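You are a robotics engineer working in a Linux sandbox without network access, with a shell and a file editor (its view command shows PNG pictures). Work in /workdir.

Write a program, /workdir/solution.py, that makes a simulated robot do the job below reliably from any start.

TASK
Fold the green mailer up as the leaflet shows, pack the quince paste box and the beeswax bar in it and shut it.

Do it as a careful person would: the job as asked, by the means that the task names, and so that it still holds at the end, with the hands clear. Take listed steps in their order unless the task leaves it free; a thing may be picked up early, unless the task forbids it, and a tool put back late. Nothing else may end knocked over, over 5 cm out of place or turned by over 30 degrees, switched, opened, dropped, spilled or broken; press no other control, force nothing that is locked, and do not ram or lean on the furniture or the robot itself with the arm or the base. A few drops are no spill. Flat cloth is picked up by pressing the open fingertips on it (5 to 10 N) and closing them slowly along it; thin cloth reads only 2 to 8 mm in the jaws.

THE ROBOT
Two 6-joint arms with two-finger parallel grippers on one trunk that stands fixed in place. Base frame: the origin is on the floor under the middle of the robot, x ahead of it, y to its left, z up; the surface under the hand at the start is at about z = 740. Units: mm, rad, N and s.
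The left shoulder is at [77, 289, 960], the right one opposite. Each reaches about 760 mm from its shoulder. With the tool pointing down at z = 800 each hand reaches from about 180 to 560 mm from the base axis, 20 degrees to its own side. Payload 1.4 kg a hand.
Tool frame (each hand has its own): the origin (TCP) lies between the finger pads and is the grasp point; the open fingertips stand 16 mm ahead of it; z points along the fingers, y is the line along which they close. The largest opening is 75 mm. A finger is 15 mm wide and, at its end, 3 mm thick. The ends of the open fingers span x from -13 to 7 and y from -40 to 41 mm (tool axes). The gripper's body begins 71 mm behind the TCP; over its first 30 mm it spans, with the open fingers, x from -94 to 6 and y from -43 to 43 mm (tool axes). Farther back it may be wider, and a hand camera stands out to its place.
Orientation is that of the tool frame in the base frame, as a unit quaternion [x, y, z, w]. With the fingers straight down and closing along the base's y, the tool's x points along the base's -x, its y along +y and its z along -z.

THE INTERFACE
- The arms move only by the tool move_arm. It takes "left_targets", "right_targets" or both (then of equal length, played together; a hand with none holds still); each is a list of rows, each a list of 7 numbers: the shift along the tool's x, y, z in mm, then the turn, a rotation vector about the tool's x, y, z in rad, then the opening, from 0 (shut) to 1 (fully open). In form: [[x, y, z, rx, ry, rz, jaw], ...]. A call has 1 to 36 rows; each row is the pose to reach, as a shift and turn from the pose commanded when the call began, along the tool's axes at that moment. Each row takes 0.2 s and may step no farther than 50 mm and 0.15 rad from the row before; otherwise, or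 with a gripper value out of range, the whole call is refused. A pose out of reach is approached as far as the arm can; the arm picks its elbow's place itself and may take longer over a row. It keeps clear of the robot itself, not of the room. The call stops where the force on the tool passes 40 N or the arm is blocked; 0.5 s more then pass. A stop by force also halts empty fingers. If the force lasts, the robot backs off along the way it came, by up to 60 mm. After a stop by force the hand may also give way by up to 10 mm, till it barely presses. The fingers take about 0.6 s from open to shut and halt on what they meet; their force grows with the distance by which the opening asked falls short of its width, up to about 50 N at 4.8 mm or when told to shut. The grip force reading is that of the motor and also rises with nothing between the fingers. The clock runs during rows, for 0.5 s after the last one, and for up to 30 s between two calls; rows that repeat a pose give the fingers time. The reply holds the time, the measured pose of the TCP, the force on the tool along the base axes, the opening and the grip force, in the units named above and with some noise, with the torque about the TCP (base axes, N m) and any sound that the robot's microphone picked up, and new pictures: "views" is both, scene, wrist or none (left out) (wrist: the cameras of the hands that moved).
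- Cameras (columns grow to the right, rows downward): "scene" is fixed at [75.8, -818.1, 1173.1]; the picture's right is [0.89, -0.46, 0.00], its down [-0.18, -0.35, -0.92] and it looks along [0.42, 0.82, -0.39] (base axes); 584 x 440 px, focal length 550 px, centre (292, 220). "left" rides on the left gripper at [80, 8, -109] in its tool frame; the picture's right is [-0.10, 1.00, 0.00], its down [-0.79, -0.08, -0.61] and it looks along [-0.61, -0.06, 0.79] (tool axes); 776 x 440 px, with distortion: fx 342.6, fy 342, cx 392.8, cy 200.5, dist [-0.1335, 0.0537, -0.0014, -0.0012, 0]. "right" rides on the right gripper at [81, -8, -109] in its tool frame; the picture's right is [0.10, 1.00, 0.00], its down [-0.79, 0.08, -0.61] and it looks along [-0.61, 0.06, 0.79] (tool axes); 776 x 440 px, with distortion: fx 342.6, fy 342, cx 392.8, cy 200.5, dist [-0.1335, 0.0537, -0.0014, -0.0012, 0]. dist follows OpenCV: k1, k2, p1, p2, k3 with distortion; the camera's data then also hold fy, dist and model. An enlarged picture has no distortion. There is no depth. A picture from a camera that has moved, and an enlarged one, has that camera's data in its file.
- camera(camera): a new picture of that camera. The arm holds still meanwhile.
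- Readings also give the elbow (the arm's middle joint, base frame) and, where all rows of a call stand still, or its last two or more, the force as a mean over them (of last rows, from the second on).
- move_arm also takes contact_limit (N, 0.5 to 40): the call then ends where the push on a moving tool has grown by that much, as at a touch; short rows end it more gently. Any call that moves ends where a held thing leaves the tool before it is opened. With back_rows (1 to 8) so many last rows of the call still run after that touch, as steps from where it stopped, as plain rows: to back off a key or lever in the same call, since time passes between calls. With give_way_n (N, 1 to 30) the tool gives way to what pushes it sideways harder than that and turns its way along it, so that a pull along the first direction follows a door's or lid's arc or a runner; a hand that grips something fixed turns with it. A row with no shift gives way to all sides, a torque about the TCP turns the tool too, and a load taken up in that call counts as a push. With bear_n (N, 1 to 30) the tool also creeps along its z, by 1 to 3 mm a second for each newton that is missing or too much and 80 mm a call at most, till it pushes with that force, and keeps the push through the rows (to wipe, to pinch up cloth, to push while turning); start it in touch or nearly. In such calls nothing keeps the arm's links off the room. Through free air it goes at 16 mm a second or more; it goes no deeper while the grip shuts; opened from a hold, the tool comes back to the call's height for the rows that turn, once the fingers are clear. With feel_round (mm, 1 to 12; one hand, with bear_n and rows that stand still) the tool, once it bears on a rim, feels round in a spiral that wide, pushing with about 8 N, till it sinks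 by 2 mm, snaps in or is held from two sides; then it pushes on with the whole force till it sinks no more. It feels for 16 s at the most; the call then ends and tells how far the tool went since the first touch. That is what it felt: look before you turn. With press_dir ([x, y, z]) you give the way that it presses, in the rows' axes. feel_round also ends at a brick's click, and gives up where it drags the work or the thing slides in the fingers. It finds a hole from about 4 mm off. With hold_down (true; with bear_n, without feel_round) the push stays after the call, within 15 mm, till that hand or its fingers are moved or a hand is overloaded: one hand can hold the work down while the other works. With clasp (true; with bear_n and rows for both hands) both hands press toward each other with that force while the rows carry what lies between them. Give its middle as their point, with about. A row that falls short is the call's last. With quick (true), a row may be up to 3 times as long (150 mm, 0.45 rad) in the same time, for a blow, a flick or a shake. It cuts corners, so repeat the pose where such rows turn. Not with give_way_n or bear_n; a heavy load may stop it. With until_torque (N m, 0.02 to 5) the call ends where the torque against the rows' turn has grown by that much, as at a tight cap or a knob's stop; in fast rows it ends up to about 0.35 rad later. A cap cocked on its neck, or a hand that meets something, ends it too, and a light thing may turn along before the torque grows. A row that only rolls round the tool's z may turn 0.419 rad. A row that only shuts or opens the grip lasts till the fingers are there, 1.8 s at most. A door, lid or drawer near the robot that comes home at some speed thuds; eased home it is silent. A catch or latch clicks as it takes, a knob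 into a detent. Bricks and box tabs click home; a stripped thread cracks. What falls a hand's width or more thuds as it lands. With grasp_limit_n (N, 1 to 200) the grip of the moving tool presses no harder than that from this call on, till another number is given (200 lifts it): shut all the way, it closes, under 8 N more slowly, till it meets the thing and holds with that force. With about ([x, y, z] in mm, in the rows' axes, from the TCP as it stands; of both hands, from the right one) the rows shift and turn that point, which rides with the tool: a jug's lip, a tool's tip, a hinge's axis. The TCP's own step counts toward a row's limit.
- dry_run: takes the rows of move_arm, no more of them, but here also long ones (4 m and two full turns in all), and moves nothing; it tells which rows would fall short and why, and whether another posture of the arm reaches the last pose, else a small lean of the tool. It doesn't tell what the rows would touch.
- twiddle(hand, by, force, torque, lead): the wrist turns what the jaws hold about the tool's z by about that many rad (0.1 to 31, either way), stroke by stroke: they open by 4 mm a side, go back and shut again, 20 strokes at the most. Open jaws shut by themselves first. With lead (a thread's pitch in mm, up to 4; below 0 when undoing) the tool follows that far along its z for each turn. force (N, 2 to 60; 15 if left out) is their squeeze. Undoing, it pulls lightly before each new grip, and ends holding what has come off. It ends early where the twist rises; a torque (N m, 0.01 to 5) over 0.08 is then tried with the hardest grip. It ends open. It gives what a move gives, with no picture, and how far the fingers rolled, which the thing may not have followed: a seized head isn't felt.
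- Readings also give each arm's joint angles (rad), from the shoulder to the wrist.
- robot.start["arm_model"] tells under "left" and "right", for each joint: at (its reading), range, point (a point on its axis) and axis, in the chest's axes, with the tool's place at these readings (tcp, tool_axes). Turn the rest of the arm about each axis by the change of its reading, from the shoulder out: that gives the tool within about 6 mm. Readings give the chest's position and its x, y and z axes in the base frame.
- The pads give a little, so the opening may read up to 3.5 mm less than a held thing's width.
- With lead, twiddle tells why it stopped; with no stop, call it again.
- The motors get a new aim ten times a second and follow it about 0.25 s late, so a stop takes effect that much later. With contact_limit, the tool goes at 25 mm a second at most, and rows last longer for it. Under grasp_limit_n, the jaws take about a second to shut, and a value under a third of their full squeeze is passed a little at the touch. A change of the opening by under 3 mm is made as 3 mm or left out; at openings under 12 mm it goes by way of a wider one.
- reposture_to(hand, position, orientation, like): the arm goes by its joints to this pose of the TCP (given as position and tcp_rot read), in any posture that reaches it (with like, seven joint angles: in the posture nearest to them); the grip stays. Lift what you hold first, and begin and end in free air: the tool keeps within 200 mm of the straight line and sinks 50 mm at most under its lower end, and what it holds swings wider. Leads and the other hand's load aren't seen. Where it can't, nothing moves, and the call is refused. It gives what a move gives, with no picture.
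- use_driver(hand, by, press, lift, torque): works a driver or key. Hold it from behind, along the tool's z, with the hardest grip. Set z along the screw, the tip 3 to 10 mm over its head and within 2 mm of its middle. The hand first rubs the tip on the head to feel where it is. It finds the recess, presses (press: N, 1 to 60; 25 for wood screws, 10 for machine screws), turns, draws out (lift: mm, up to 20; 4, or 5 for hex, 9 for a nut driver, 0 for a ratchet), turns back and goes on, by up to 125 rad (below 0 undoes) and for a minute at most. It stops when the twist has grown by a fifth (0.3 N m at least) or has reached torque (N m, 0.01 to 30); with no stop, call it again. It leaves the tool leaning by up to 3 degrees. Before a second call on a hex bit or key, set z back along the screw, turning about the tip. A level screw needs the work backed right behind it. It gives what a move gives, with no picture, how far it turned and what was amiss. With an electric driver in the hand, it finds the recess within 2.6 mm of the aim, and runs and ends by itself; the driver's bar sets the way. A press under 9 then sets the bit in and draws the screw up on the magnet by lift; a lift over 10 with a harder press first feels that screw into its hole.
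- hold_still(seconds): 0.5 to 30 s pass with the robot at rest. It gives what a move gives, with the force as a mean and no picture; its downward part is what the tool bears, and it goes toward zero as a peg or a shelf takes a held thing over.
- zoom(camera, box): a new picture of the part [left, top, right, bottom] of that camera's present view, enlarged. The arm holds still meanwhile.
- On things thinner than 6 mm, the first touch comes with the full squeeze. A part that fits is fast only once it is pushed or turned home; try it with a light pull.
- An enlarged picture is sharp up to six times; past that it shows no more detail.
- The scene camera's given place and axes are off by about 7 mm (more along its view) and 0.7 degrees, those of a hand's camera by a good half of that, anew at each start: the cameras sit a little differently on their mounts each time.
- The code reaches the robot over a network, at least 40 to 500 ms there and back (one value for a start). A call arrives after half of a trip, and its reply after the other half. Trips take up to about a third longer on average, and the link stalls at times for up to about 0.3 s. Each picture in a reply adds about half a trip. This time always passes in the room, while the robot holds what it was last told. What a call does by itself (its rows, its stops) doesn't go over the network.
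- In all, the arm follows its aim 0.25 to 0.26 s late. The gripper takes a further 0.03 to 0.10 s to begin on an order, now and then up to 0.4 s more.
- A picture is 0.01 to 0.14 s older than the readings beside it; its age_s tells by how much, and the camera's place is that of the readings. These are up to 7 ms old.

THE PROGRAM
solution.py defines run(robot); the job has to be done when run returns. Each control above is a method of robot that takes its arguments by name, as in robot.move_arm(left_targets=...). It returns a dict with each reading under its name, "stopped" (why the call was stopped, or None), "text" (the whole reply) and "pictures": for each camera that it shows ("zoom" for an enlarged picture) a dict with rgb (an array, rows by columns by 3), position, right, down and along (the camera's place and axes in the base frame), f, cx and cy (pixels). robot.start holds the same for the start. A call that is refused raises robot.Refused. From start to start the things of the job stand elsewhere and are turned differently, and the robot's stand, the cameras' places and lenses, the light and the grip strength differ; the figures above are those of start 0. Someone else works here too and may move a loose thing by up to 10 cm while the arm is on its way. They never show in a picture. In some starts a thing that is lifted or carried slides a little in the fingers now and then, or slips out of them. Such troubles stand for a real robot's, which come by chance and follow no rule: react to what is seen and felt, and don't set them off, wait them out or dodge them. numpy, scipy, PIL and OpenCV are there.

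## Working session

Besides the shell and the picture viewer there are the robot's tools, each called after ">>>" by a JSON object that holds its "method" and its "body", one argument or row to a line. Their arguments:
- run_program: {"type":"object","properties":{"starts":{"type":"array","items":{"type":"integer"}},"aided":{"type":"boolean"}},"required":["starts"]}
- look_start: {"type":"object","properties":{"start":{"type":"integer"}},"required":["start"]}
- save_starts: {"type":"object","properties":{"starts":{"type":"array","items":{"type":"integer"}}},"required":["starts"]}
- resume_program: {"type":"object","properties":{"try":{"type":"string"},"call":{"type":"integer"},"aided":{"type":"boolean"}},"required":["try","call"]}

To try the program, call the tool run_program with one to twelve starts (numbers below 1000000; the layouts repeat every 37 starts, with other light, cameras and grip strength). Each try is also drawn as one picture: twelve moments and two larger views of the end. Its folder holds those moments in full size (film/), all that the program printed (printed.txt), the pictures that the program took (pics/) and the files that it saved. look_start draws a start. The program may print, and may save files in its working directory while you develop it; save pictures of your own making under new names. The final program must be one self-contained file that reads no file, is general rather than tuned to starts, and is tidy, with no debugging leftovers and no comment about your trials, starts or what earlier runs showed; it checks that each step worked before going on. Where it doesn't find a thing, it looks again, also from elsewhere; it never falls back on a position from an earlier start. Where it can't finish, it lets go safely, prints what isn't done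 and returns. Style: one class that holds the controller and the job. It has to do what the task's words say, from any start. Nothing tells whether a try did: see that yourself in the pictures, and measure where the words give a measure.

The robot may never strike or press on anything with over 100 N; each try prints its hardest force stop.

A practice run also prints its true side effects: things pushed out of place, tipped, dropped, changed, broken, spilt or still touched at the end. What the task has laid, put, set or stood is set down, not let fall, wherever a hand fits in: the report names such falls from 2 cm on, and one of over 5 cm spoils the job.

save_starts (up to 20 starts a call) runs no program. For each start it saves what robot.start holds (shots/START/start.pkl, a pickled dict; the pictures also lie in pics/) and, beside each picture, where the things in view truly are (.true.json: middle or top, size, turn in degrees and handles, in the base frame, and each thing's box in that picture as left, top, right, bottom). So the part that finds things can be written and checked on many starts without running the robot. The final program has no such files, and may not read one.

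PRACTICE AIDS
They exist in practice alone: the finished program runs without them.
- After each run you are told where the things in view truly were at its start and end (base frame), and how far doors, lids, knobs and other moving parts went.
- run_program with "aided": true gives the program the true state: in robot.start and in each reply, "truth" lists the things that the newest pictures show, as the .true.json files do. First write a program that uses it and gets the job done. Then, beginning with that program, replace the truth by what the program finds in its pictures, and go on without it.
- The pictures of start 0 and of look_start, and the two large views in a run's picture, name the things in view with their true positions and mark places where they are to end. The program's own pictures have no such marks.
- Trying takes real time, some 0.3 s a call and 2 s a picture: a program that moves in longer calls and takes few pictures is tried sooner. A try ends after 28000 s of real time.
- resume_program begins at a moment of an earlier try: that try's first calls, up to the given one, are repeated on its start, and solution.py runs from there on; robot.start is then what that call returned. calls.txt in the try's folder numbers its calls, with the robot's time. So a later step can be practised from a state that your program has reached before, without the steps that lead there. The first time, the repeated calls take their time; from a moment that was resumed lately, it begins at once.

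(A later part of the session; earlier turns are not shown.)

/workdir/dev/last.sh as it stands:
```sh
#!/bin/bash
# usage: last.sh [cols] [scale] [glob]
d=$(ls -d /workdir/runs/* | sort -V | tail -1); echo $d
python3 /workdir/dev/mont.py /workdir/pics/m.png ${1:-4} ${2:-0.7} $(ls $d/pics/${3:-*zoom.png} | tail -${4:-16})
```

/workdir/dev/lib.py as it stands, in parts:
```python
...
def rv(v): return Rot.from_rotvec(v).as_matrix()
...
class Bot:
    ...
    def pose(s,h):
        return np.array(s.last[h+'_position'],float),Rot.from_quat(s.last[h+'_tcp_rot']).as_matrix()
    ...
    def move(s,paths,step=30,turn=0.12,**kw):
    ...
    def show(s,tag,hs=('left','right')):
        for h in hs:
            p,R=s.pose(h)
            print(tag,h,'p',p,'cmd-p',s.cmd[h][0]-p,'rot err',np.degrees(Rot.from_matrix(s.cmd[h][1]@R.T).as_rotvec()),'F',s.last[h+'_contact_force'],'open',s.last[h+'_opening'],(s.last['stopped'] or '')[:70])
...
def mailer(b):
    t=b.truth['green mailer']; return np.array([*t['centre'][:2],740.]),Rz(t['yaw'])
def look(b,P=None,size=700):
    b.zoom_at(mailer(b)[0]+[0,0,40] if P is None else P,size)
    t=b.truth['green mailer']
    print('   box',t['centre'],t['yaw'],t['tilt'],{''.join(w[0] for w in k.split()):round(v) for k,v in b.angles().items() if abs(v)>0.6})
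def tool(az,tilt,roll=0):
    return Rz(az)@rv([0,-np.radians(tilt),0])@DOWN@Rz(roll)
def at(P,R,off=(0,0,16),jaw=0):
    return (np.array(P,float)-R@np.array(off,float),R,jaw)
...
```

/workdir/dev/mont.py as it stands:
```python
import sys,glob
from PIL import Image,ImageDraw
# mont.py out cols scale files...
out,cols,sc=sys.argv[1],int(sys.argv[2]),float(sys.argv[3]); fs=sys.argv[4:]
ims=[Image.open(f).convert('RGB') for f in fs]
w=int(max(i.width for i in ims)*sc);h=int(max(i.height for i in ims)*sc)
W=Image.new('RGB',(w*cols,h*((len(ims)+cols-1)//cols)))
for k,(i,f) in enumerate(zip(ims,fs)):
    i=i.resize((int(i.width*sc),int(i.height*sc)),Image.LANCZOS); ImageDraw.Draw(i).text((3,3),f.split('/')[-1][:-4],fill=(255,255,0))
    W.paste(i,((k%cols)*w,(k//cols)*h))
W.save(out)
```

View /workdir/pics/m.png

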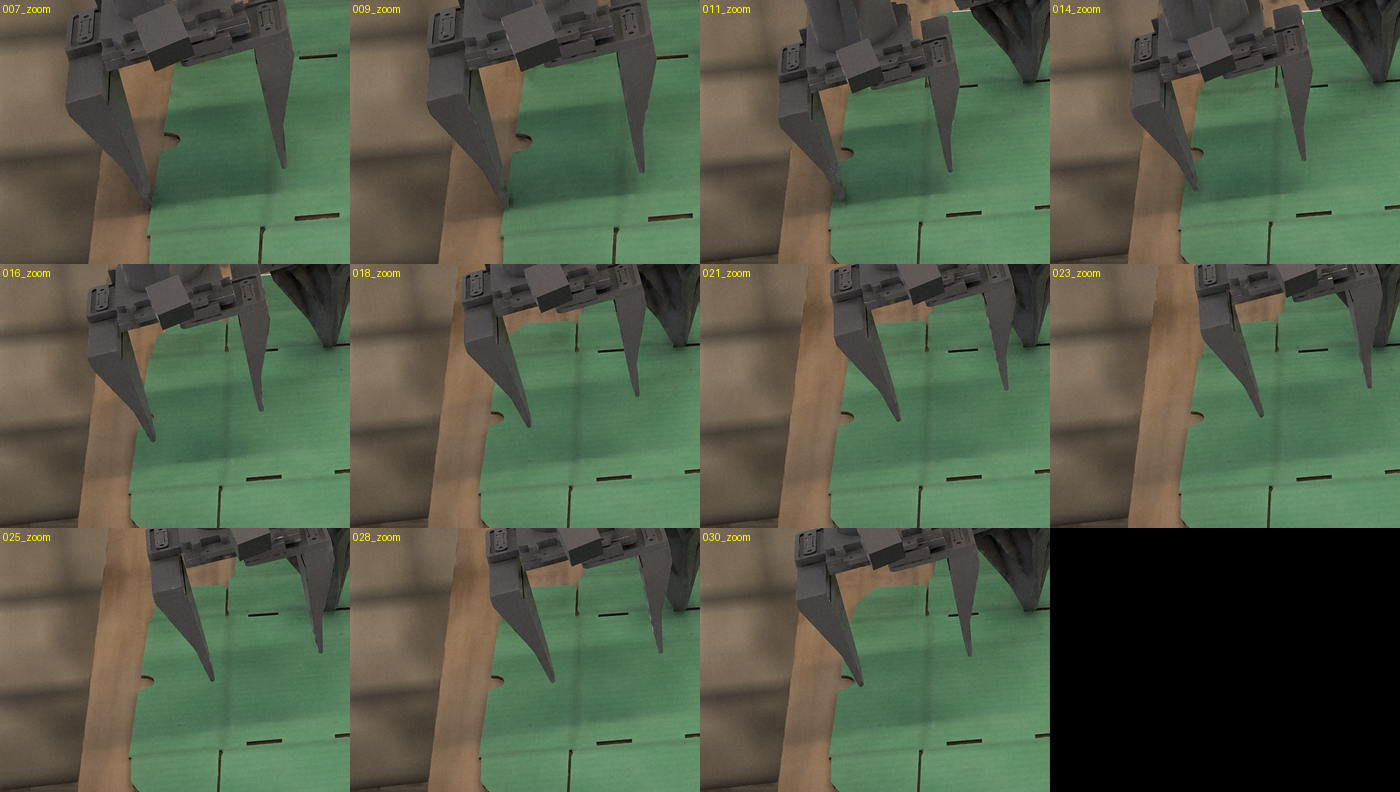

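```bash
cd /workdir; cat >> dev/lib.py <<'E'
Z=np.array([0,0,1.])
def rel(b,h,d,bear=None,**kw):
    p,R=b.cmd[h]
    if bear: kw.update(bear_n=bear,press_dir=list(R.T@-Z))
    return b.move({h:[(p+np.array(d,float),)]},**kw)
def sync(b,h): b.cmd[h]=b.pose(h)
def press(b,h,n,rows=6,**kw):
    p,R=b.cmd[h]; b.move({h:[(p,)]*rows},bear_n=n,press_dir=list(R.T@-Z),**kw); b.cmd[h]=(np.r_[p[:2],b.pose(h)[0][2]],R)
E
cat > solution.py <<'E'
import sys,os
sys.path.insert(0,'/workdir/dev')
from lib import *
def run(robot):
    b=Bot(robot)
    c,M=mailer(b); W=lambda *p:c+M@np.array(p,float)
    RL=tool(-50,30)
    b.move({'left':[at(W(-80,20,150),RL),at(W(-80,20,12),RL,(7,0,16))]})
    press(b,'left',15,rows=10,hold_down=True); b.show('hold',['left'])
    for tilt,jaw in ((10,1),(25,1),(40,1),(10,0),(25,0)):
        c,M=mailer(b);U=M[:,1]
        RR=M@rv([np.radians(tilt),0,0])@tool(180,0)
        sg=-np.sign(RR[:,1]@M[:,1]); off=(0,sg*(37.5*jaw+3),16)
        print('--',tilt,jaw)
        b.move({'right':[at(W(70,-139,60),RR,off,jaw),at(W(70,-139,8),RR,off,jaw)]})
        press(b,'right',2); b.show('land',['right']); look(b,W(70,-120,10),120)
        rel(b,'right',U*26,bear=2,step=2); b.show('in',['right']); look(b,W(70,-120,10),120)
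        rel(b,'right',Z*8,step=2); b.show('up',['right']); look(b,W(70,-120,10),120)
        rel(b,'right',-U*25+Z*20); sync(b,'right')
E
```

```text
(no output)
```

>>> {"method": "run_program", "body": {
  "starts": [5],
  "aided": true
}}

```text
start 5: the program ran to its end; ended at 61 s after 42 calls; force stops 1, the hardest at 43 N; side effects: farm box is still touched; picture: runs/009_start5/film.png
truly, at the start (base frame, mm): green mailer middle [440.0, -136.0, 741.0], turned -93.0 degrees; quince paste box middle [580.0, 202.0, 749.0], turned -148.0 degrees; green mailer inside top [444.0, -136.0, 743.0], turned -93.0 degrees; beeswax bar middle [573.0, -419.0, 749.0], turned 103.0 degrees; green mailer right inner wall middle [429.0, -338.0, 741.0], turned to 0.0 degrees (shut 90.0, open 0.0); green mailer right wall top middle [431.0, -303.0, 741.0], turned to 0.0 degrees (shut 90.0, open 0.0); green mailer right front ear middle [343.0, -252.0, 741.0], turned to -0.0 degrees (shut 90.0, open 0.0); green mailer right outer wall middle [433.0, -267.0, 741.0], turned to -0.0 degrees (shut 90.0, open 0.0); green mailer left inner wall middle [451.0, 66.0, 741.0], turned to 0.0 degrees (shut 90.0, open 0.0)
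truly, at the end (base frame, mm): green mailer middle [461.0, -145.0, 741.0], turned -85.0 degrees; quince paste box middle [580.0, 202.0, 749.0], turned -148.0 degrees; green mailer inside top [465.0, -145.0, 743.0], turned -85.0 degrees; beeswax bar middle [573.0, -419.0, 749.0], turned 103.0 degrees; green mailer left outer wall middle [449.0, -15.0, 742.0], turned to 0.0 degrees (shut 90.0, open 0.0); green mailer left wall top middle [446.0, 21.0, 742.0], turned to -0.0 degrees (shut 90.0, open 0.0); green mailer left back ear middle [540.0, -17.0, 742.0], turned to 0.0 degrees (shut 90.0, open 0.0); green mailer right front ear middle [381.0, -274.0, 742.0], turned to 0.0 degrees (shut 90.0, open 0.0); green mailer front wall middle [370.0, -153.0, 742.0], turned to 0.0 degrees (shut 90.0, open 0.0); green mailer left inner wall middle [443.0, 56.0, 742.0], turned to -0.0 degrees (shut 90.0, open 0.0); green mailer left front ear middle [360.0, -32.0, 742.0], turned to 0.0 degrees (shut 90.0, open 0.0); green mailer back wall middle [552.0, -137.0, 741.0], turned to 0.0 degrees (shut 90.0, open 0.0); green mailer right outer wall middle [472.0, -276.0, 742.0], turned to 0.0 degrees (shut 90.0, open 0.0); green mailer left lid wing middle [633.0, -19.0, 742.0], turned to 0.0 degrees (shut 90.0, open 0.0); green mailer right wall top middle [475.0, -312.0, 742.0], turned to -0.0 degrees (shut 90.0, open 0.0); green mailer lid middle [642.0, -130.0, 742.0], turned to -0.0 degrees (shut 90.0, open 0.0)
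truly, parts that move: green mailer right inner wall turns from 90 (shut) to 0 (open) degrees: 0 at the start, 0 to 0 on the way, -0 at the end; green mailer right wall top turns from 90 (shut) to 0 (open) degrees: 0 at the start, 0 to 0 on the way, -0 at the end; green mailer right front ear turns from 90 (shut) to 0 (open) degrees: -0 at the start, -0 to -0 on the way, 0 at the end; green mailer right outer wall turns from 90 (shut) to 0 (open) degrees: -0 at the start, -0 to -0 on the way, 0 at the end; green mailer left inner wall turns from 90 (shut) to 0 (open) degrees: 0 at the start, 0 to 0 on the way, -0 at the end; green mailer left outer wall turns from 90 (shut) to 0 (open) degrees: -0 at the start, -0 to -0 on the way, 0 at the end; green mailer left back ear turns from 90 (shut) to 0 (open) degrees: 0 at the start, 0 to 0 on the way, 0 at the end; green mailer left wall top turns from 90 (shut) to 0 (open) degrees: 0 at the start, 0 to 0 on the way, -0 at the end
1  765.8] cmd-p [-0.4 -0.5  0. ] rot err [-0.3 -0.4  0.3] F [-0.7, -1.0, 1.1] open 74.9 
   box [440.0, -136.0, 741.0] -93.0 0 {}
in right p [ 349.8 -205.2  759.4] cmd-p [10.7  3.3  6.4] rot err [ 0.4 -2.9  0.7] F [-6.1, -1.2, 2.1] open 74.9 
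   box [445.0, -139.0, 741.0] -91.0 0 {}
up right p [ 358.8 -202.   765.6] cmd-p [1.7 0.1 8.2] rot err [-0.1 -1.2  0.2] F [0.4, 0.7, -1.8] open 74.9 
   box [447.0, -140.0, 741.0] -91.0 0 {}
-- 25 1
land right p [ 333.1 -210.1  776.3] cmd-p [3.6 2.  0. ] rot err [ 0.1 -0.2  0.1] F [-0.3, -0.7, 1.5] open 74.9 
   box [447.0, -140.0, 741.0] -91.0 0 {}
in right p [ 359.9 -213.2  769.1] cmd-p [2.8 4.7 7.2] rot err [1.  0.4 0.3] F [-2.4, -0.4, 4.0] open 74.9 
   box [457.0, -144.0, 741.0] -86.0 0 {}
up right p [ 360.7 -211.4  775.3] cmd-p [2.  2.9 9. ] rot err [0.6 0.3 0.1] F [0.6, 0.7, -2.3] open 74.9 
   box [457.0, -144.0, 741.0] -86.0 0 {}
-- 40 1
land right p [ 342.8 -223.7  776.5] cmd-p [1.1 1.6 0. ] rot err [ 0.  -0.4  0.4] F [-0.9, -0.3, 1.7] open 74.9 
   box [457.0, -144.0, 741.0] -86.0 0 {}
  !! ['stopped in row 5 (right hand): the force on the tool passed its limit at 43 N (the readings are from after the stop); the commanded pose is now the measured one']
in right p [ 345.9 -225.3  774.8] cmd-p [0. 0. 0.] rot err [0. 0. 0.] F [-5.3, 1.6, 8.2] open 74.9 stopped in row 5 (right hand): the force on the tool passed its limit 
   box [457.0, -145.0, 741.0] -86.0 0 {}
up right p [ 346.4 -225.9  781.5] cmd-p [-0.5  0.6  1.3] rot err [-0.2  0.1  0.1] F [0.4, 0.9, -3.7] open 74.9 
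   box [458.0, -145.0, 741.0] -86.0 0 {}
-- 10 0
land right p [ 324.5 -226.3  760.5] cmd-p [-0.1  1.8  0. ] rot err [ 0.5 -0.1  0.5] F [0.2, 0.2, 1.5] open 0.0 
   box [458.0, -145.0, 741.0] -86.0 0 {}
in right p [ 347.9 -224.6  758.1] cmd-p [2.4 1.9 2.4] rot err [ 0.3 -0.4  0.5] F [-1.6, 0.3, 1.0] open 0.0 
   box [460.0, -145.0, 741.0] -85.0 0 {}
up right p [ 350.4 -223.7  764.5] cmd-p [-0.1  1.   4. ] rot err [ 0.2 -0.   0.4] F [2.5, 1.6, -2.8] open 0.0 
   box [460.0, -145.0, 741.0] -85.0 0 {}
-- 25 0
land right p [ 321.5 -228.8  757.2] cmd-p [2.1 1.6 0. ] rot err [-0.1 -0.1  0.1] F [0.4, 0.7, 1.6] open 0.0 
   box [460.0, -145.0, 741.0] -85.0 0 {}
in right p [ 347.  -227.6  756.4] cmd-p [2.5 2.7 0.8] rot err [0.3 0.1 0.3] F [-2.4, -0.4, 2.6] open 0.0 
   box [461.0, -145.0, 741.0] -85.0 0 {}
up right p [ 349.  -227.2  764.7] cmd-p [0.5 2.3 0.5] rot err [0.2 0.3 0.3] F [-0.4, -0.4, -2.0] open 0.0 
   box [461.0, -145.0, 741.0] -85.0 0 {}
```

```bash
cd /workdir; dev/last.sh 6 0.5; head -14 runs/009*/printed.txt
```

```text
/workdir/runs/009_start5
hold left p [461.5 -54.6 763.7] cmd-p [ 1.4 -1.1  0. ] rot err [-0.3 -0.4 -0.2] F [-2.0, 1.4, 17.4] open 0.0 
-- 10 1
land right p [ 335.  -200.1  765.8] cmd-p [-0.4 -0.5  0. ] rot err [-0.3 -0.4  0.3] F [-0.7, -1.0, 1.1] open 74.9 
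   box [440.0, -136.0, 741.0] -93.0 0 {}
in right p [ 349.8 -205.2  759.4] cmd-p [10.7  3.3  6.4] rot err [ 0.4 -2.9  0.7] F [-6.1, -1.2, 2.1] open 74.9 
   box [445.0, -139.0, 741.0] -91.0 0 {}
up right p [ 358.8 -202.   765.6] cmd-p [1.7 0.1 8.2] rot err [-0.1 -1.2  0.2] F [0.4, 0.7, -1.8] open 74.9 
   box [447.0, -140.0, 741.0] -91.0 0 {}
-- 25 1
land right p [ 333.1 -210.1  776.3] cmd-p [3.6 2.  0. ] rot err [ 0.1 -0.2  0.1] F [-0.3, -0.7, 1.5] open 74.9 
   box [447.0, -140.0, 741.0] -91.0 0 {}
in right p [ 359.9 -213.2  769.1] cmd-p [2.8 4.7 7.2] rot err [1.  0.4 0.3] F [-2.4, -0.4, 4.0] open 74.9 
   box [457.0, -144.0, 741.0] -86.0 0 {}
up right p [ 360.7 -211.4  775.3] cmd-p [2.  2.9 9. ] rot err [0.6 0.3 0.1] F [0.6, 0.7, -2.3] open 74.9 
```

View /workdir/pics/m.png

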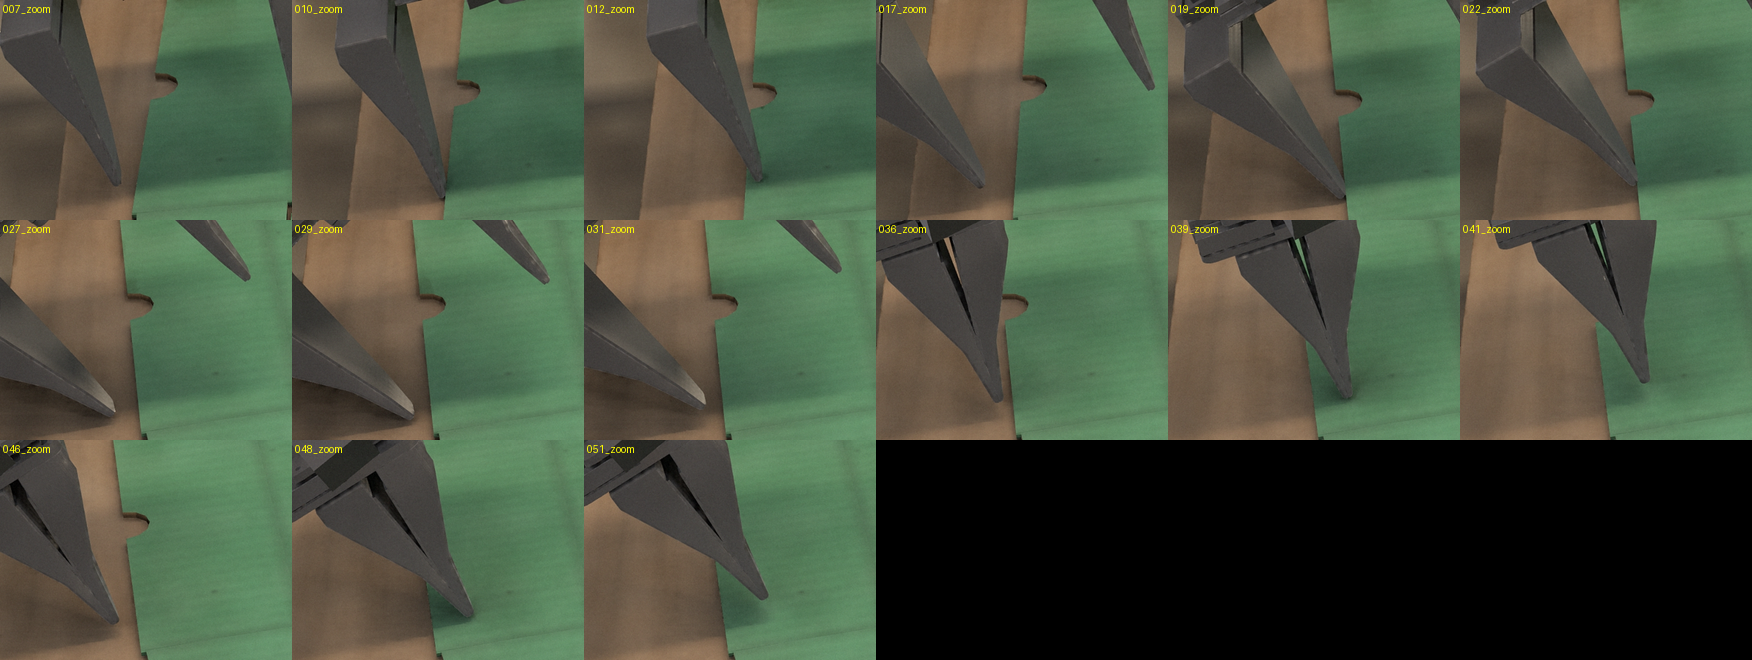

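```bash
cd /workdir; cat > solution.py <<'E'
import sys,os
sys.path.insert(0,'/workdir/dev')
from lib import *
def run(robot):
    b=Bot(robot)
    c,M=mailer(b); W=lambda *p:c+M@np.array(p,float)
    RL=tool(-65,45)
    b.move({'left':[at(W(30,45,150),RL),at(W(30,45,12),RL,(7,0,16))]})
    press(b,'left',20,rows=10,hold_down=True); b.show('hold',['left'])
    for tilt,jaw in ((25,1),(15,1),(30,1)):
        c,M=mailer(b);U=M[:,1]
        RR=M@rv([np.radians(tilt),0,0])@tool(180,0)
        sg=-np.sign(RR[:,1]@M[:,1]); off=(0,sg*(37.5*jaw+3),16)
        print('--',tilt,jaw)
        b.move({'right':[at(W(40,-136,60),RR,off,jaw),at(W(40,-136,4),RR,off,jaw)]})
        press(b,'right',4,rows=10); b.show('land',['right']); look(b,W(40,-120,10),100)
        rel(b,'right',U*26,bear=2,step=1.5); b.show('in',['right']); look(b,W(40,-120,10),100)
        for k in range(3):
            rel(b,'right',Z*3+U,step=1); b.show('up',['right']); look(b,W(40,-120,10),100)
        rel(b,'right',-U*25+Z*20); sync(b,'right')
E
```

```text
(no output)
```

>>> {"method": "run_program", "body": {
  "starts": [5],
  "aided": true
}}

```text
start 5: the program ran to its end; ended at 49 s after 38 calls; force stops 0; side effects: farm box is still touched; farm box back is still touched; picture: runs/010_start5/film.png
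truly, at the start (base frame, mm): green mailer middle [440.0, -136.0, 741.0], turned -93.0 degrees; quince paste box middle [580.0, 202.0, 749.0], turned -148.0 degrees; green mailer inside top [444.0, -136.0, 743.0], turned -93.0 degrees; beeswax bar middle [573.0, -419.0, 749.0], turned 103.0 degrees; green mailer right inner wall middle [429.0, -338.0, 741.0], turned to 0.0 degrees (shut 90.0, open 0.0); green mailer right wall top middle [431.0, -303.0, 741.0], turned to 0.0 degrees (shut 90.0, open 0.0); green mailer right front ear middle [343.0, -252.0, 741.0], turned to -0.0 degrees (shut 90.0, open 0.0); green mailer right outer wall middle [433.0, -267.0, 741.0], turned to -0.0 degrees (shut 90.0, open 0.0); green mailer left inner wall middle [451.0, 66.0, 741.0], turned to 0.0 degrees (shut 90.0, open 0.0)
truly, at the end (base frame, mm): green mailer middle [449.0, -147.0, 741.0], turned -93.0 degrees; quince paste box middle [580.0, 202.0, 749.0], turned -148.0 degrees; green mailer inside top [453.0, -147.0, 743.0], turned -93.0 degrees; beeswax bar middle [573.0, -419.0, 749.0], turned 103.0 degrees; green mailer back wall middle [540.0, -152.0, 741.0], turned to 0.0 degrees (shut 90.0, open 0.0); green mailer front wall middle [358.0, -142.0, 741.0], turned to -0.0 degrees (shut 90.0, open 0.0); green mailer right back ear middle [532.0, -273.0, 742.0], turned to 0.0 degrees (shut 90.0, open 0.0); green mailer right front ear middle [352.0, -263.0, 742.0], turned to 0.0 degrees (shut 90.0, open 0.0); green mailer right outer wall middle [442.0, -278.0, 742.0], turned to 0.0 degrees (shut 90.0, open 0.0); green mailer lid middle [630.0, -157.0, 741.0], turned to 0.0 degrees (shut 90.0, open 0.0); green mailer right lid wing middle [625.0, -268.0, 742.0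], turned to 0.0 degrees (shut 90.0, open 0.0); green mailer right wall top middle [440.0, -314.0, 742.0], turned to -0.0 degrees (shut 90.0, open 0.0); green mailer left back ear middle [545.0, -31.0, 742.0], turned to 0.0 degrees (shut 90.0, open 0.0); green mailer left front ear middle [365.0, -21.0, 741.0], turned to 0.0 degrees (shut 90.0, open 0.0); green mailer right inner wall middle [438.0, -349.0, 742.0], turned to -0.0 degrees (shut 90.0, open 0.0); green mailer left outer wall middle [456.0, -16.0, 741.0], turned to 0.0 degrees (shut 90.0, open 0.0)
truly, parts that move: green mailer right inner wall turns from 90 (shut) to 0 (open) degrees: 0 at the start, 0 to 0 on the way, -0 at the end; green mailer right wall top turns from 90 (shut) to 0 (open) degrees: 0 at the start, 0 to 0 on the way, -0 at the end; green mailer right front ear turns from 90 (shut) to 0 (open) degrees: -0 at the start, -0 to -0 on the way, 0 at the end; green mailer right outer wall turns from 90 (shut) to 0 (open) degrees: -0 at the start, -0 to -0 on the way, 0 at the end; green mailer left inner wall turns from 90 (shut) to 0 (open) degrees: 0 at the start, 0 to 0 on the way, 0 at the end; green mailer back wall turns from 90 (shut) to 0 (open) degrees: -0 at the start, -0 to -0 on the way, 0 at the end; green mailer right back ear turns from 90 (shut) to 0 (open) degrees: 0 at the start, 0 to 0 on the way, 0 at the end; green mailer front wall turns from 90 (shut) to 0 (open) degrees: 0 at the start, 0 to 0 on the way, -0 at the end
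s far as the arm can: row 2 (row 2: the arm would meet the other arm; short by 14.0 mm and 0.087 rad)']
land right p [ 341.  -182.9  795.8] cmd-p [0.  0.4 0. ] rot err [0. 0. 0.] F [-0.9, 0.2, 2.1] open 74.9 
   box [449.0, -147.0, 741.0] -93.0 0 {}
  !! ["right hand out of reach, approached as far as the arm can: row 8 (row 8: the arm would meet the robot's body; short by 1.0 mm and 0.0 rad)"]
in right p [ 351.  -184.1  789.1] cmd-p [0. 0. 0.] rot err [0. 0. 0.] F [-3.1, -1.4, 1.4] open 74.9 
   box [449.0, -147.0, 741.0] -93.0 0 {}
up right p [ 353.  -183.8  791.9] cmd-p [-1.  -0.4  0.2] rot err [-0.1  0.1 -0. ] F [-0.2, -0.3, -2.0] open 74.9 
   box [449.0, -147.0, 741.0] -93.0 0 {}
up right p [ 353.8 -184.6  793.7] cmd-p [-0.8  0.4  1.4] rot err [ 0.   0.2 -0. ] F [-0.7, 1.2, -2.8] open 74.9 
   box [449.0, -147.0, 741.0] -93.0 0 {}
up right p [ 355.4 -183.4  797. ] cmd-p [-1.4 -0.9  1.1] rot err [-0.1  0.3 -0.1] F [-1.2, -0.6, -2.3] open 74.9 
   box [449.0, -147.0, 741.0] -93.0 0 {}
  !! ['right hand out of reach, approached as far as the arm can: row 1 (row 1: the arm would meet the other arm; short by 13.0 mm and 0.0 rad)']
-- 30 1
  !! ['right hand out of reach, approached as far as the arm can: row 1 (row 1: the arm would meet the other arm; short by 21.0 mm and 0.087 rad)']
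  !! ["right hand out of reach, approached as far as the arm can: row 4 (row 4: the arm would meet the robot's body; short by 0.0 mm and 0.0 rad)"]
land right p [ 354.4 -183.5  792.4] cmd-p [1.1 0.3 0. ] rot err [ 0.2 -0.3  0. ] F [-0.1, 0.7, 1.8] open 74.9 
   box [449.0, -147.0, 741.0] -93.0 0 {}
  !! ["right hand out of reach, approached as far as the arm can: row 1 (row 1: the arm would meet the robot's body; short by 1.0 mm and 0.0 rad)"]
in right p [ 354.3 -183.9  791.1] cmd-p [0. 0. 0.] rot err [0. 0. 0.] F [1.2, 0.7, 0.4] open 74.9 
   box [449.0, -147.0, 741.0] -93.0 0 {}
up right p [ 354.8 -184.5  792.3] cmd-p [0.5 0.5 1.8] rot err [ 0.1 -0.1 -0.1] F [-0.6, 1.2, -2.4] open 74.9 
   box [449.0, -147.0, 741.0] -93.0 0 {}
up right p [ 356.3 -184.5  795. ] cmd-p [-0.   0.5  2.1] rot err [ 0.1 -0.   0.1] F [-0.8, -0.3, -1.6] open 74.9 
   box [449.0, -147.0, 741.0] -93.0 0 {}
up right p [ 357.9 -184.6  798.7] cmd-p [-0.6  0.5  1.4] rot err [ 0.1 -0.2  0.1] F [-0.3, 0.6, -1.4] open 74.9 
   box [449.0, -147.0, 741.0] -93.0 0 {}
  !! ['right hand out of reach, approached as far as the arm can: row 1 (row 1: the arm would meet the other arm; short by 16.0 mm and 0.0 rad)']
```

```bash
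cd /workdir; dev/last.sh 5 0.55; head -10 runs/010*/printed.txt
```

```text
/workdir/runs/010_start5
hold left p [ 499.9 -190.1  764.3] cmd-p [-19.2  27.6   0. ] rot err [7.9 6.1 1.1] F [-1.7, 1.2, 12.9] open 0.0 
-- 25 1
land right p [ 340.9 -183.1  768.9] cmd-p [0.1 1.7 0. ] rot err [0.1 0.  0.2] F [-2.7, 0.2, 9.2] open 74.9 
   box [449.0, -147.0, 741.0] -93.0 0 {}
  !! ["right hand out of reach, approached as far as the arm can: row 14 (row 14: the arm would meet the robot's body; short by 1.0 mm and 0.0 rad)"]
in right p [ 347.7 -184.7  769.3] cmd-p [0. 0. 0.] rot err [0. 0. 0.] F [-7.8, 1.5, 7.7] open 74.9 
   box [449.0, -147.0, 741.0] -93.0 0 {}
up right p [ 347.8 -184.7  769.2] cmd-p [ 0.9 -0.1  3.1] rot err [0. 0. 0.] F [-7.5, 1.7, 7.1] open 74.9 
   box [449.0, -147.0, 741.0] -93.0 0 {}
up right p [ 349.3 -185.1  770.3] cmd-p [0.4 0.3 5. ] rot err [-0.3 -0.1 -0.1] F [-2.2, 3.4, 0.7] open 74.9 
```

View /workdir/pics/m.png

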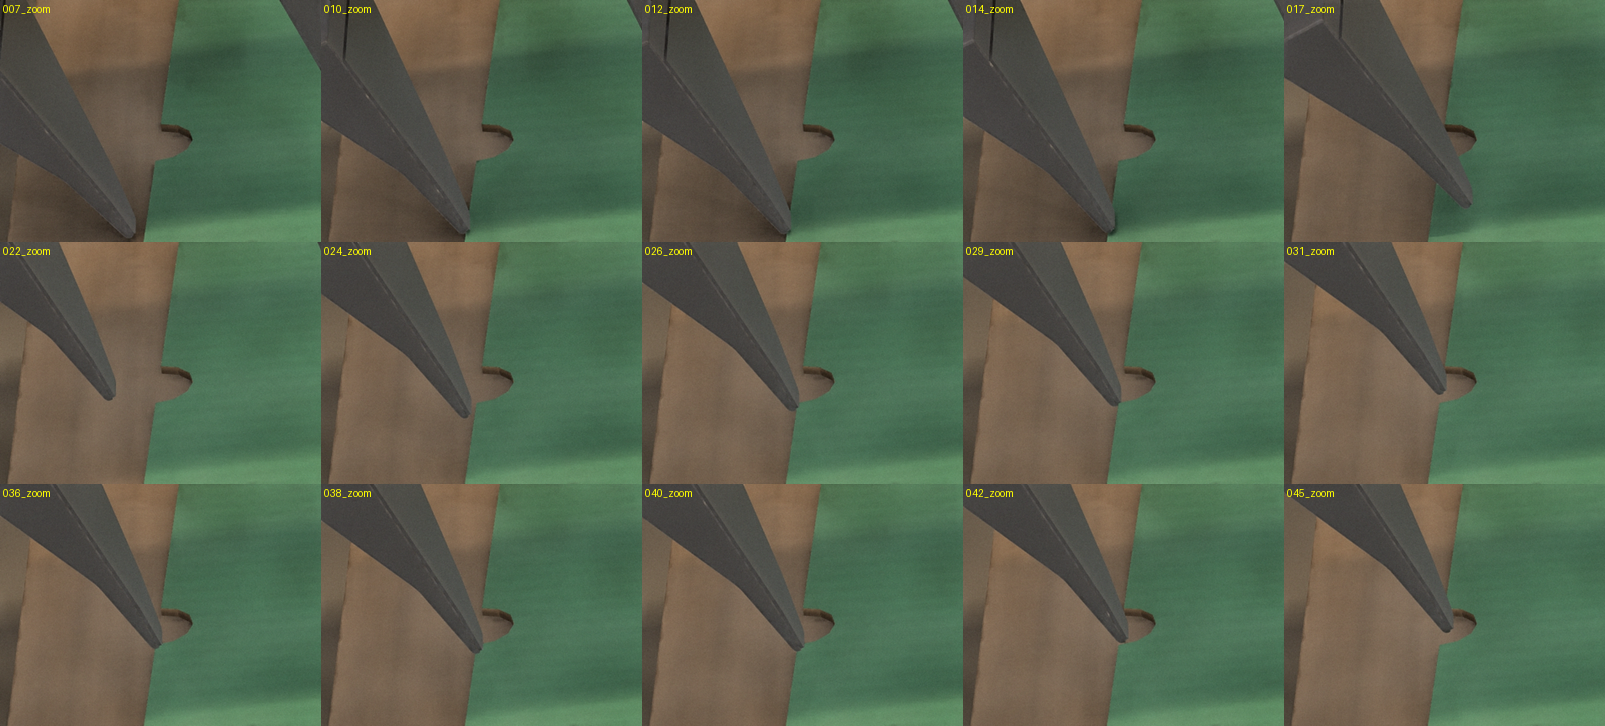

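```bash
cd /workdir; cat > solution.py <<'E'
import sys,os
sys.path.insert(0,'/workdir/dev')
from lib import *
def run(robot):
    b=Bot(robot)
    c,M=mailer(b); W=lambda *p:c+M@np.array(p,float)
    R=tool(20,0)
    b.move({'right':[at(W(0,20,150),R),at(W(0,20,8),R)]})
    press(b,'right',4,rows=10); b.show('land',['right'])
    for k in range(4):
        d=np.array([358,-90,740])-mailer(b)[0]
        if np.linalg.norm(d)<8: break
        rel(b,'right',d,bear=4,step=5); b.show('drag',['right']); look(b)
    sync(b,'right'); rel(b,'right',Z*100)
    c,M=mailer(b);U=M[:,1]
    RR=M@rv([np.radians(8),0,0])@tool(180,0)
    b.move({'right':[at(W(70,-135,100),RR),at(W(70,-135,-14),RR)]}); b.show('down',['right'])
    RL=tool(-50,30)
    b.move({'left':[at(W(-60,35,150),RL),at(W(-60,35,12),RL,(7,0,16))]})
    press(b,'left',15,rows=10,hold_down=True); b.show('hold',['left']); look(b)
    p=b.cmd['right'][0]
    for k,z in ((10,0),(16,0),(17,5),(18,12),(22,22),(30,30),(45,40),(60,50),(70,55),(20,55),(80,55),(20,55),(100,55),(20,55)):
        b.move({'right':[(p+U*k+Z*z,)]},step=3); b.show('up %d %d'%(k,z),['right']); look(b,W(60,-90,30),250)
E
```

```text
(no output)
```

>>> {"method": "run_program", "body": {
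  "starts": [5],
  "aided": true
}}

```text
start 5: the program ran to its end; ended at 74 s after 41 calls; force stops 0; side effects: farm box is still touched; picture: runs/011_start5/film.png
truly, at the start (base frame, mm): green mailer middle [440.0, -136.0, 741.0], turned -93.0 degrees; quince paste box middle [580.0, 202.0, 749.0], turned -148.0 degrees; green mailer inside top [444.0, -136.0, 743.0], turned -93.0 degrees; beeswax bar middle [573.0, -419.0, 749.0], turned 103.0 degrees; green mailer right inner wall middle [429.0, -338.0, 741.0], turned to 0.0 degrees (shut 90.0, open 0.0); green mailer right wall top middle [431.0, -303.0, 741.0], turned to 0.0 degrees (shut 90.0, open 0.0); green mailer right front ear middle [343.0, -252.0, 741.0], turned to -0.0 degrees (shut 90.0, open 0.0); green mailer right outer wall middle [433.0, -267.0, 741.0], turned to -0.0 degrees (shut 90.0, open 0.0); green mailer left inner wall middle [451.0, 66.0, 741.0], turned to 0.0 degrees (shut 90.0, open 0.0)
truly, at the end (base frame, mm): green mailer middle [357.0, -93.0, 741.0], turned -94.0 degrees; quince paste box middle [580.0, 202.0, 749.0], turned -148.0 degrees; green mailer inside top [361.0, -93.0, 743.0], turned -94.0 degrees; beeswax bar middle [573.0, -419.0, 749.0], turned 103.0 degrees; green mailer left outer wall middle [366.0, 38.0, 742.0], turned to 0.0 degrees (shut 90.0, open 0.0); green mailer left back ear middle [455.0, 22.0, 742.0], turned to 0.0 degrees (shut 90.0, open 0.0); green mailer back wall middle [449.0, -99.0, 741.0], turned to 0.0 degrees (shut 90.0, open 0.0); green mailer left wall top middle [369.0, 74.0, 742.0], turned to -0.0 degrees (shut 90.0, open 0.0); green mailer right front ear middle [259.0, -208.0, 742.0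], turned to -0.0 degrees (shut 90.0, open 0.0); green mailer front wall middle [266.0, -87.0, 742.0], turned to 0.0 degrees (shut 90.0, open 0.0); green mailer left front ear middle [276.0, 34.0, 742.0], turned to 0.0 degrees (shut 90.0, open 0.0); green mailer left inner wall middle [371.0, 109.0, 742.0], turned to -0.0 degrees (shut 90.0, open 0.0); green mailer left lid wing middle [546.0, 6.0, 742.0], turned to 0.0 degrees (shut 90.0, open 0.0); green mailer lid middle [538.0, -105.0, 742.0], turned to -0.0 degrees (shut 90.0, open 0.0); green mailer right outer wall middle [349.0, -223.0, 742.0], turned to 0.2 degrees (shut 90.0, open 0.0); green mailer right wall top middle [346.0, -259.0, 742.0], turned to -0.0 degrees (shut 90.0, open 0.0)
truly, parts that move: green mailer right inner wall turns from 90 (shut) to 0 (open) degrees: 0 at the start, 0 to 0 on the way, 0 at the end; green mailer right wall top turns from 90 (shut) to 0 (open) degrees: 0 at the start, 0 to 0 on the way, -0 at the end; green mailer right front ear turns from 90 (shut) to 0 (open) degrees: -0 at the start, -0 to -0 on the way, -0 at the end; green mailer right outer wall turns from 90 (shut) to 0 (open) degrees: -0 at the start, -0 to 0.2 on the way, 0.2 at the end; green mailer left inner wall turns from 90 (shut) to 0 (open) degrees: 0 at the start, 0 to 0 on the way, -0 at the end; green mailer back wall turns from 90 (shut) to 0 (open) degrees: -0 at the start, -0 to -0 on the way, 0 at the end; green mailer front wall turns from 90 (shut) to 0 (open) degrees: 0 at the start, 0 to 0.1 on the way, 0 at the end; green mailer left outer wall turns from 90 (shut) to 0 (open) degrees: -0 at the start, -0 to -0 on the way, 0 at the end
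13 (row 13: the arm would meet the robot's body; short by 19.0 mm and 0.0 rad)"]
down right p [ 208.2 -146.1  788.2] cmd-p [0. 0. 0.] rot err [0. 0. 0.] F [1.0, -0.5, 1.4] open 0.0 
hold left p [391.5 -32.  764. ] cmd-p [ 2.4 -1.1  0. ] rot err [-0.1 -0.2 -0.3] F [-4.1, 4.2, 17.7] open 0.0 
   box [357.0, -92.0, 741.0] -94.0 0 {}
up 10 0 right p [ 218.7 -147.2  788.5] cmd-p [-0.5  0.4 -0.3] rot err [0.  0.2 0. ] F [-0.9, -0.1, -0.2] open 0.0 
   box [357.0, -92.0, 741.0] -94.0 0 {}
up 16 0 right p [ 224.6 -147.3  788.6] cmd-p [-0.4  0.1 -0.4] rot err [0.  0.3 0. ] F [-1.7, -1.4, 0.4] open 0.0 
   box [357.0, -92.0, 741.0] -94.0 0 {}
up 17 5 right p [ 225.6 -147.4  792.7] cmd-p [-0.4  0.1  0.5] rot err [ 0.2  0.2 -0.1] F [0.3, 0.6, -2.4] open 0.0 
   box [357.0, -92.0, 741.0] -94.0 0 {}
up 18 12 right p [ 226.9 -148.2  800.6] cmd-p [-0.7  0.8 -0.4] rot err [0.2 0.2 0. ] F [0.3, 0.4, -1.4] open 0.0 
   box [357.0, -92.0, 741.0] -94.0 0 {}
up 22 22 right p [ 230.  -149.1  809.2] cmd-p [0.1 1.5 1. ] rot err [0.3 0.2 0. ] F [0.0, 0.3, -2.7] open 0.0 
   box [357.0, -92.0, 741.0] -94.0 0 {}
up 30 30 right p [ 237.8 -148.4  817.9] cmd-p [0.3 0.2 0.3] rot err [0.3 0.3 0. ] F [-0.9, 0.5, -1.5] open 0.0 
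   box [357.0, -92.0, 741.0] -94.0 0 {}
up 45 40 right p [ 254.5 -149.3  828.3] cmd-p [-1.4  0.1 -0.1] rot err [0.2 0.5 0. ] F [-0.7, -0.9, 0.0] open 0.0 
   box [357.0, -92.0, 741.0] -94.0 0 {}
up 60 50 right p [ 268.8 -149.9  839. ] cmd-p [-0.7 -0.4 -0.8] rot err [0.3 0.6 0. ] F [-1.6, -1.3, -0.5] open 0.0 
   box [357.0, -92.0, 741.0] -94.0 0 {}
up 70 55 right p [ 278.7 -150.9  843.3] cmd-p [-0.7 -0.1 -0.1] rot err [0.3 0.6 0. ] F [-1.7, -2.1, 0.1] open 0.0 
   box [357.0, -92.0, 741.0] -94.0 0 {}
up 20 55 right p [ 228.3 -147.3  842.5] cmd-p [-0.1 -0.2  0.7] rot err [ 0.3 -0.3 -0.4] F [1.6, 2.0, 0.3] open 0.0 
   box [357.0, -92.0, 741.0] -94.0 0 {}
up 80 55 right p [ 289.6 -150.9  844.3] cmd-p [-1.6 -0.8 -1.1] rot err [0.3 0.6 0. ] F [-3.7, -1.6, 0.2] open 0.0 
   box [357.0, -92.0, 741.0] -94.0 0 {}
up 20 55 right p [ 228.2 -146.9  842.3] cmd-p [-0.  -0.6  0.9] rot err [ 0.2 -0.2 -0.4] F [2.4, 2.4, -0.5] open 0.0 
   box [357.0, -92.0, 741.0] -94.0 0 {}
up 100 55 right p [ 308.8 -152.8  844.2] cmd-p [-0.8 -0.3 -1. ] rot err [0.3 0.6 0. ] F [-2.5, -0.9, 0.2] open 0.0 
   box [357.0, -93.0, 741.0] -94.0 0 {}
up 20 55 right p [ 227.7 -146.8  843.8] cmd-p [ 0.5 -0.7 -0.6] rot err [ 0.1 -0.1 -0.4] F [2.5, 2.2, 0.0] open 0.0 
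   box [357.0, -93.0, 741.0] -94.0 0 {}
```

```bash
cd /workdir; dev/last.sh 5 0.55 '*zoom.png' 15; head -18 runs/011*/printed.txt
```

```text
/workdir/runs/011_start5
land right p [ 460.3 -136.2  758.7] cmd-p [-0.3 -0.8  0. ] rot err [0.  0.  0.2] F [1.1, 1.8, 6.6] open 0.0 
drag right p [388.3 -94.6 759.6] cmd-p [-10.3   3.6  -0.9] rot err [ 1.2  2.4 -0.6] F [4.7, 0.5, 5.8] open 0.0 
   box [384.0, -109.0, 741.0] -93.0 0 {}
drag right p [361.  -76.5 759.7] cmd-p [-9.   4.5 -1. ] rot err [ 1.5  2.1 -0.9] F [5.9, -0.4, 4.9] open 0.0 
   box [362.0, -97.0, 741.0] -93.0 0 {}
drag right p [354.3 -69.6 759.8] cmd-p [-6.3  4.6 -1.1] rot err [ 1.2  1.5 -0.5] F [-1.1, -2.7, 4.4] open 0.0 
   box [357.0, -92.0, 741.0] -94.0 0 {}
  !! ["right hand out of reach, approached as far as the arm can: row 13 (row 13: the arm would meet the robot's body; short by 19.0 mm and 0.0 rad)"]
down right p [ 208.2 -146.1  788.2] cmd-p [0. 0. 0.] rot err [0. 0. 0.] F [1.0, -0.5, 1.4] open 0.0 
hold left p [391.5 -32.  764. ] cmd-p [ 2.4 -1.1  0. ] rot err [-0.1 -0.2 -0.3] F [-4.1, 4.2, 17.7] open 0.0 
   box [357.0, -92.0, 741.0] -94.0 0 {}
up 10 0 right p [ 218.7 -147.2  788.5] cmd-p [-0.5  0.4 -0.3] rot err [0.  0.2 0. ] F [-0.9, -0.1, -0.2] open 0.0 
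   box [357.0, -92.0, 741.0] -94.0 0 {}
up 16 0 right p [ 224.6 -147.3  788.6] cmd-p [-0.4  0.1 -0.4] rot err [0.  0.3 0. ] F [-1.7, -1.4, 0.4] open 0.0 
   box [357.0, -92.0, 741.0] -94.0 0 {}
up 17 5 right p [ 225.6 -147.4  792.7] cmd-p [-0.4  0.1  0.5] rot err [ 0.2  0.2 -0.1] F [0.3, 0.6, -2.4] open 0.0 
   box [357.0, -92.0, 741.0] -94.0 0 {}
up 18 12 right p [ 226.9 -148.2  800.6] cmd-p [-0.7  0.8 -0.4] rot err [0.2 0.2 0. ] F [0.3, 0.4, -1.4] open 0.0 
```

View /workdir/pics/m.png

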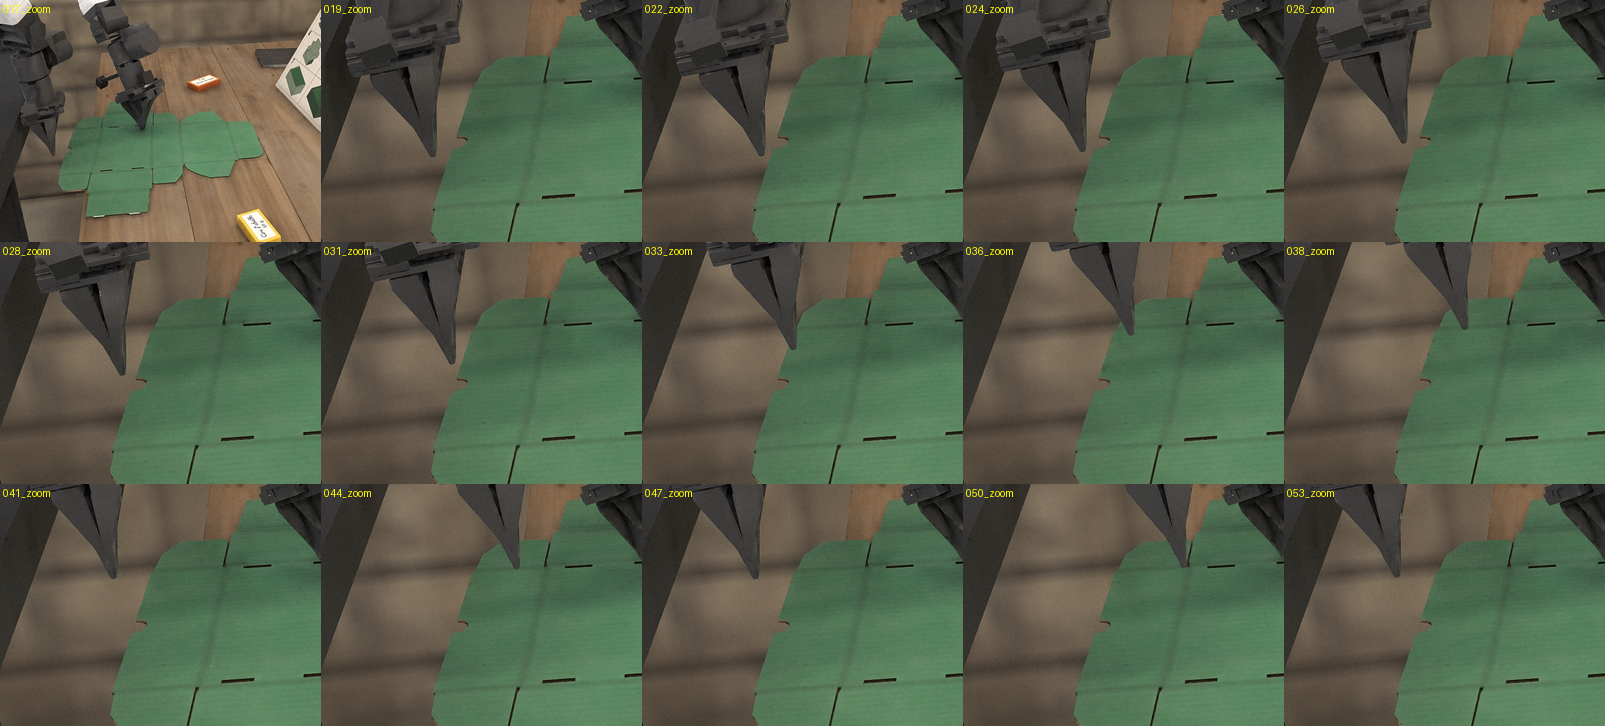

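```bash
cd /workdir; cat > solution.py <<'E'
import sys,os
sys.path.insert(0,'/workdir/dev')
from lib import *
def run(robot):
    b=Bot(robot)
    c,M=mailer(b); W=lambda *p:c+M@np.array(p,float)
    RL=tool(-50,25)
    b.move({'left':[at(W(-40,0,150),RL),at(W(-40,0,12),RL,(7,0,16))]})
    press(b,'left',20,rows=10,hold_down=True); b.show('hold',['left'])
    for tilt,jaw,x,y in ((20,1,235,0),(20,1,148,-90)):
        c,M=mailer(b);U=-M[:,0]
        RR=M@rv([0,np.radians(tilt),0])@tool(90,0)
        sg=-np.sign(RR[:,1]@U); off=(0,sg*(37.5*jaw+3),16)
        print('--',tilt,jaw)
        b.move({'right':[at(W(x+14,y,80),RR,off,jaw),at(W(x+14,y,4),RR,off,jaw)]})
        press(b,'right',4,rows=10); b.show('land',['right']); look(b,W(x-20,y,10),140)
        rel(b,'right',U*26,bear=2,step=1.5); b.show('in',['right']); look(b,W(x-20,y,10),140)
        for k in range(3):
            rel(b,'right',Z*4+U,step=1); b.show('up',['right']); look(b,W(x-20,y,10),140)
        rel(b,'right',-U*25+Z*20); sync(b,'right')
        rel(b,'right',Z*80)
E
```

```text
(no output)
```

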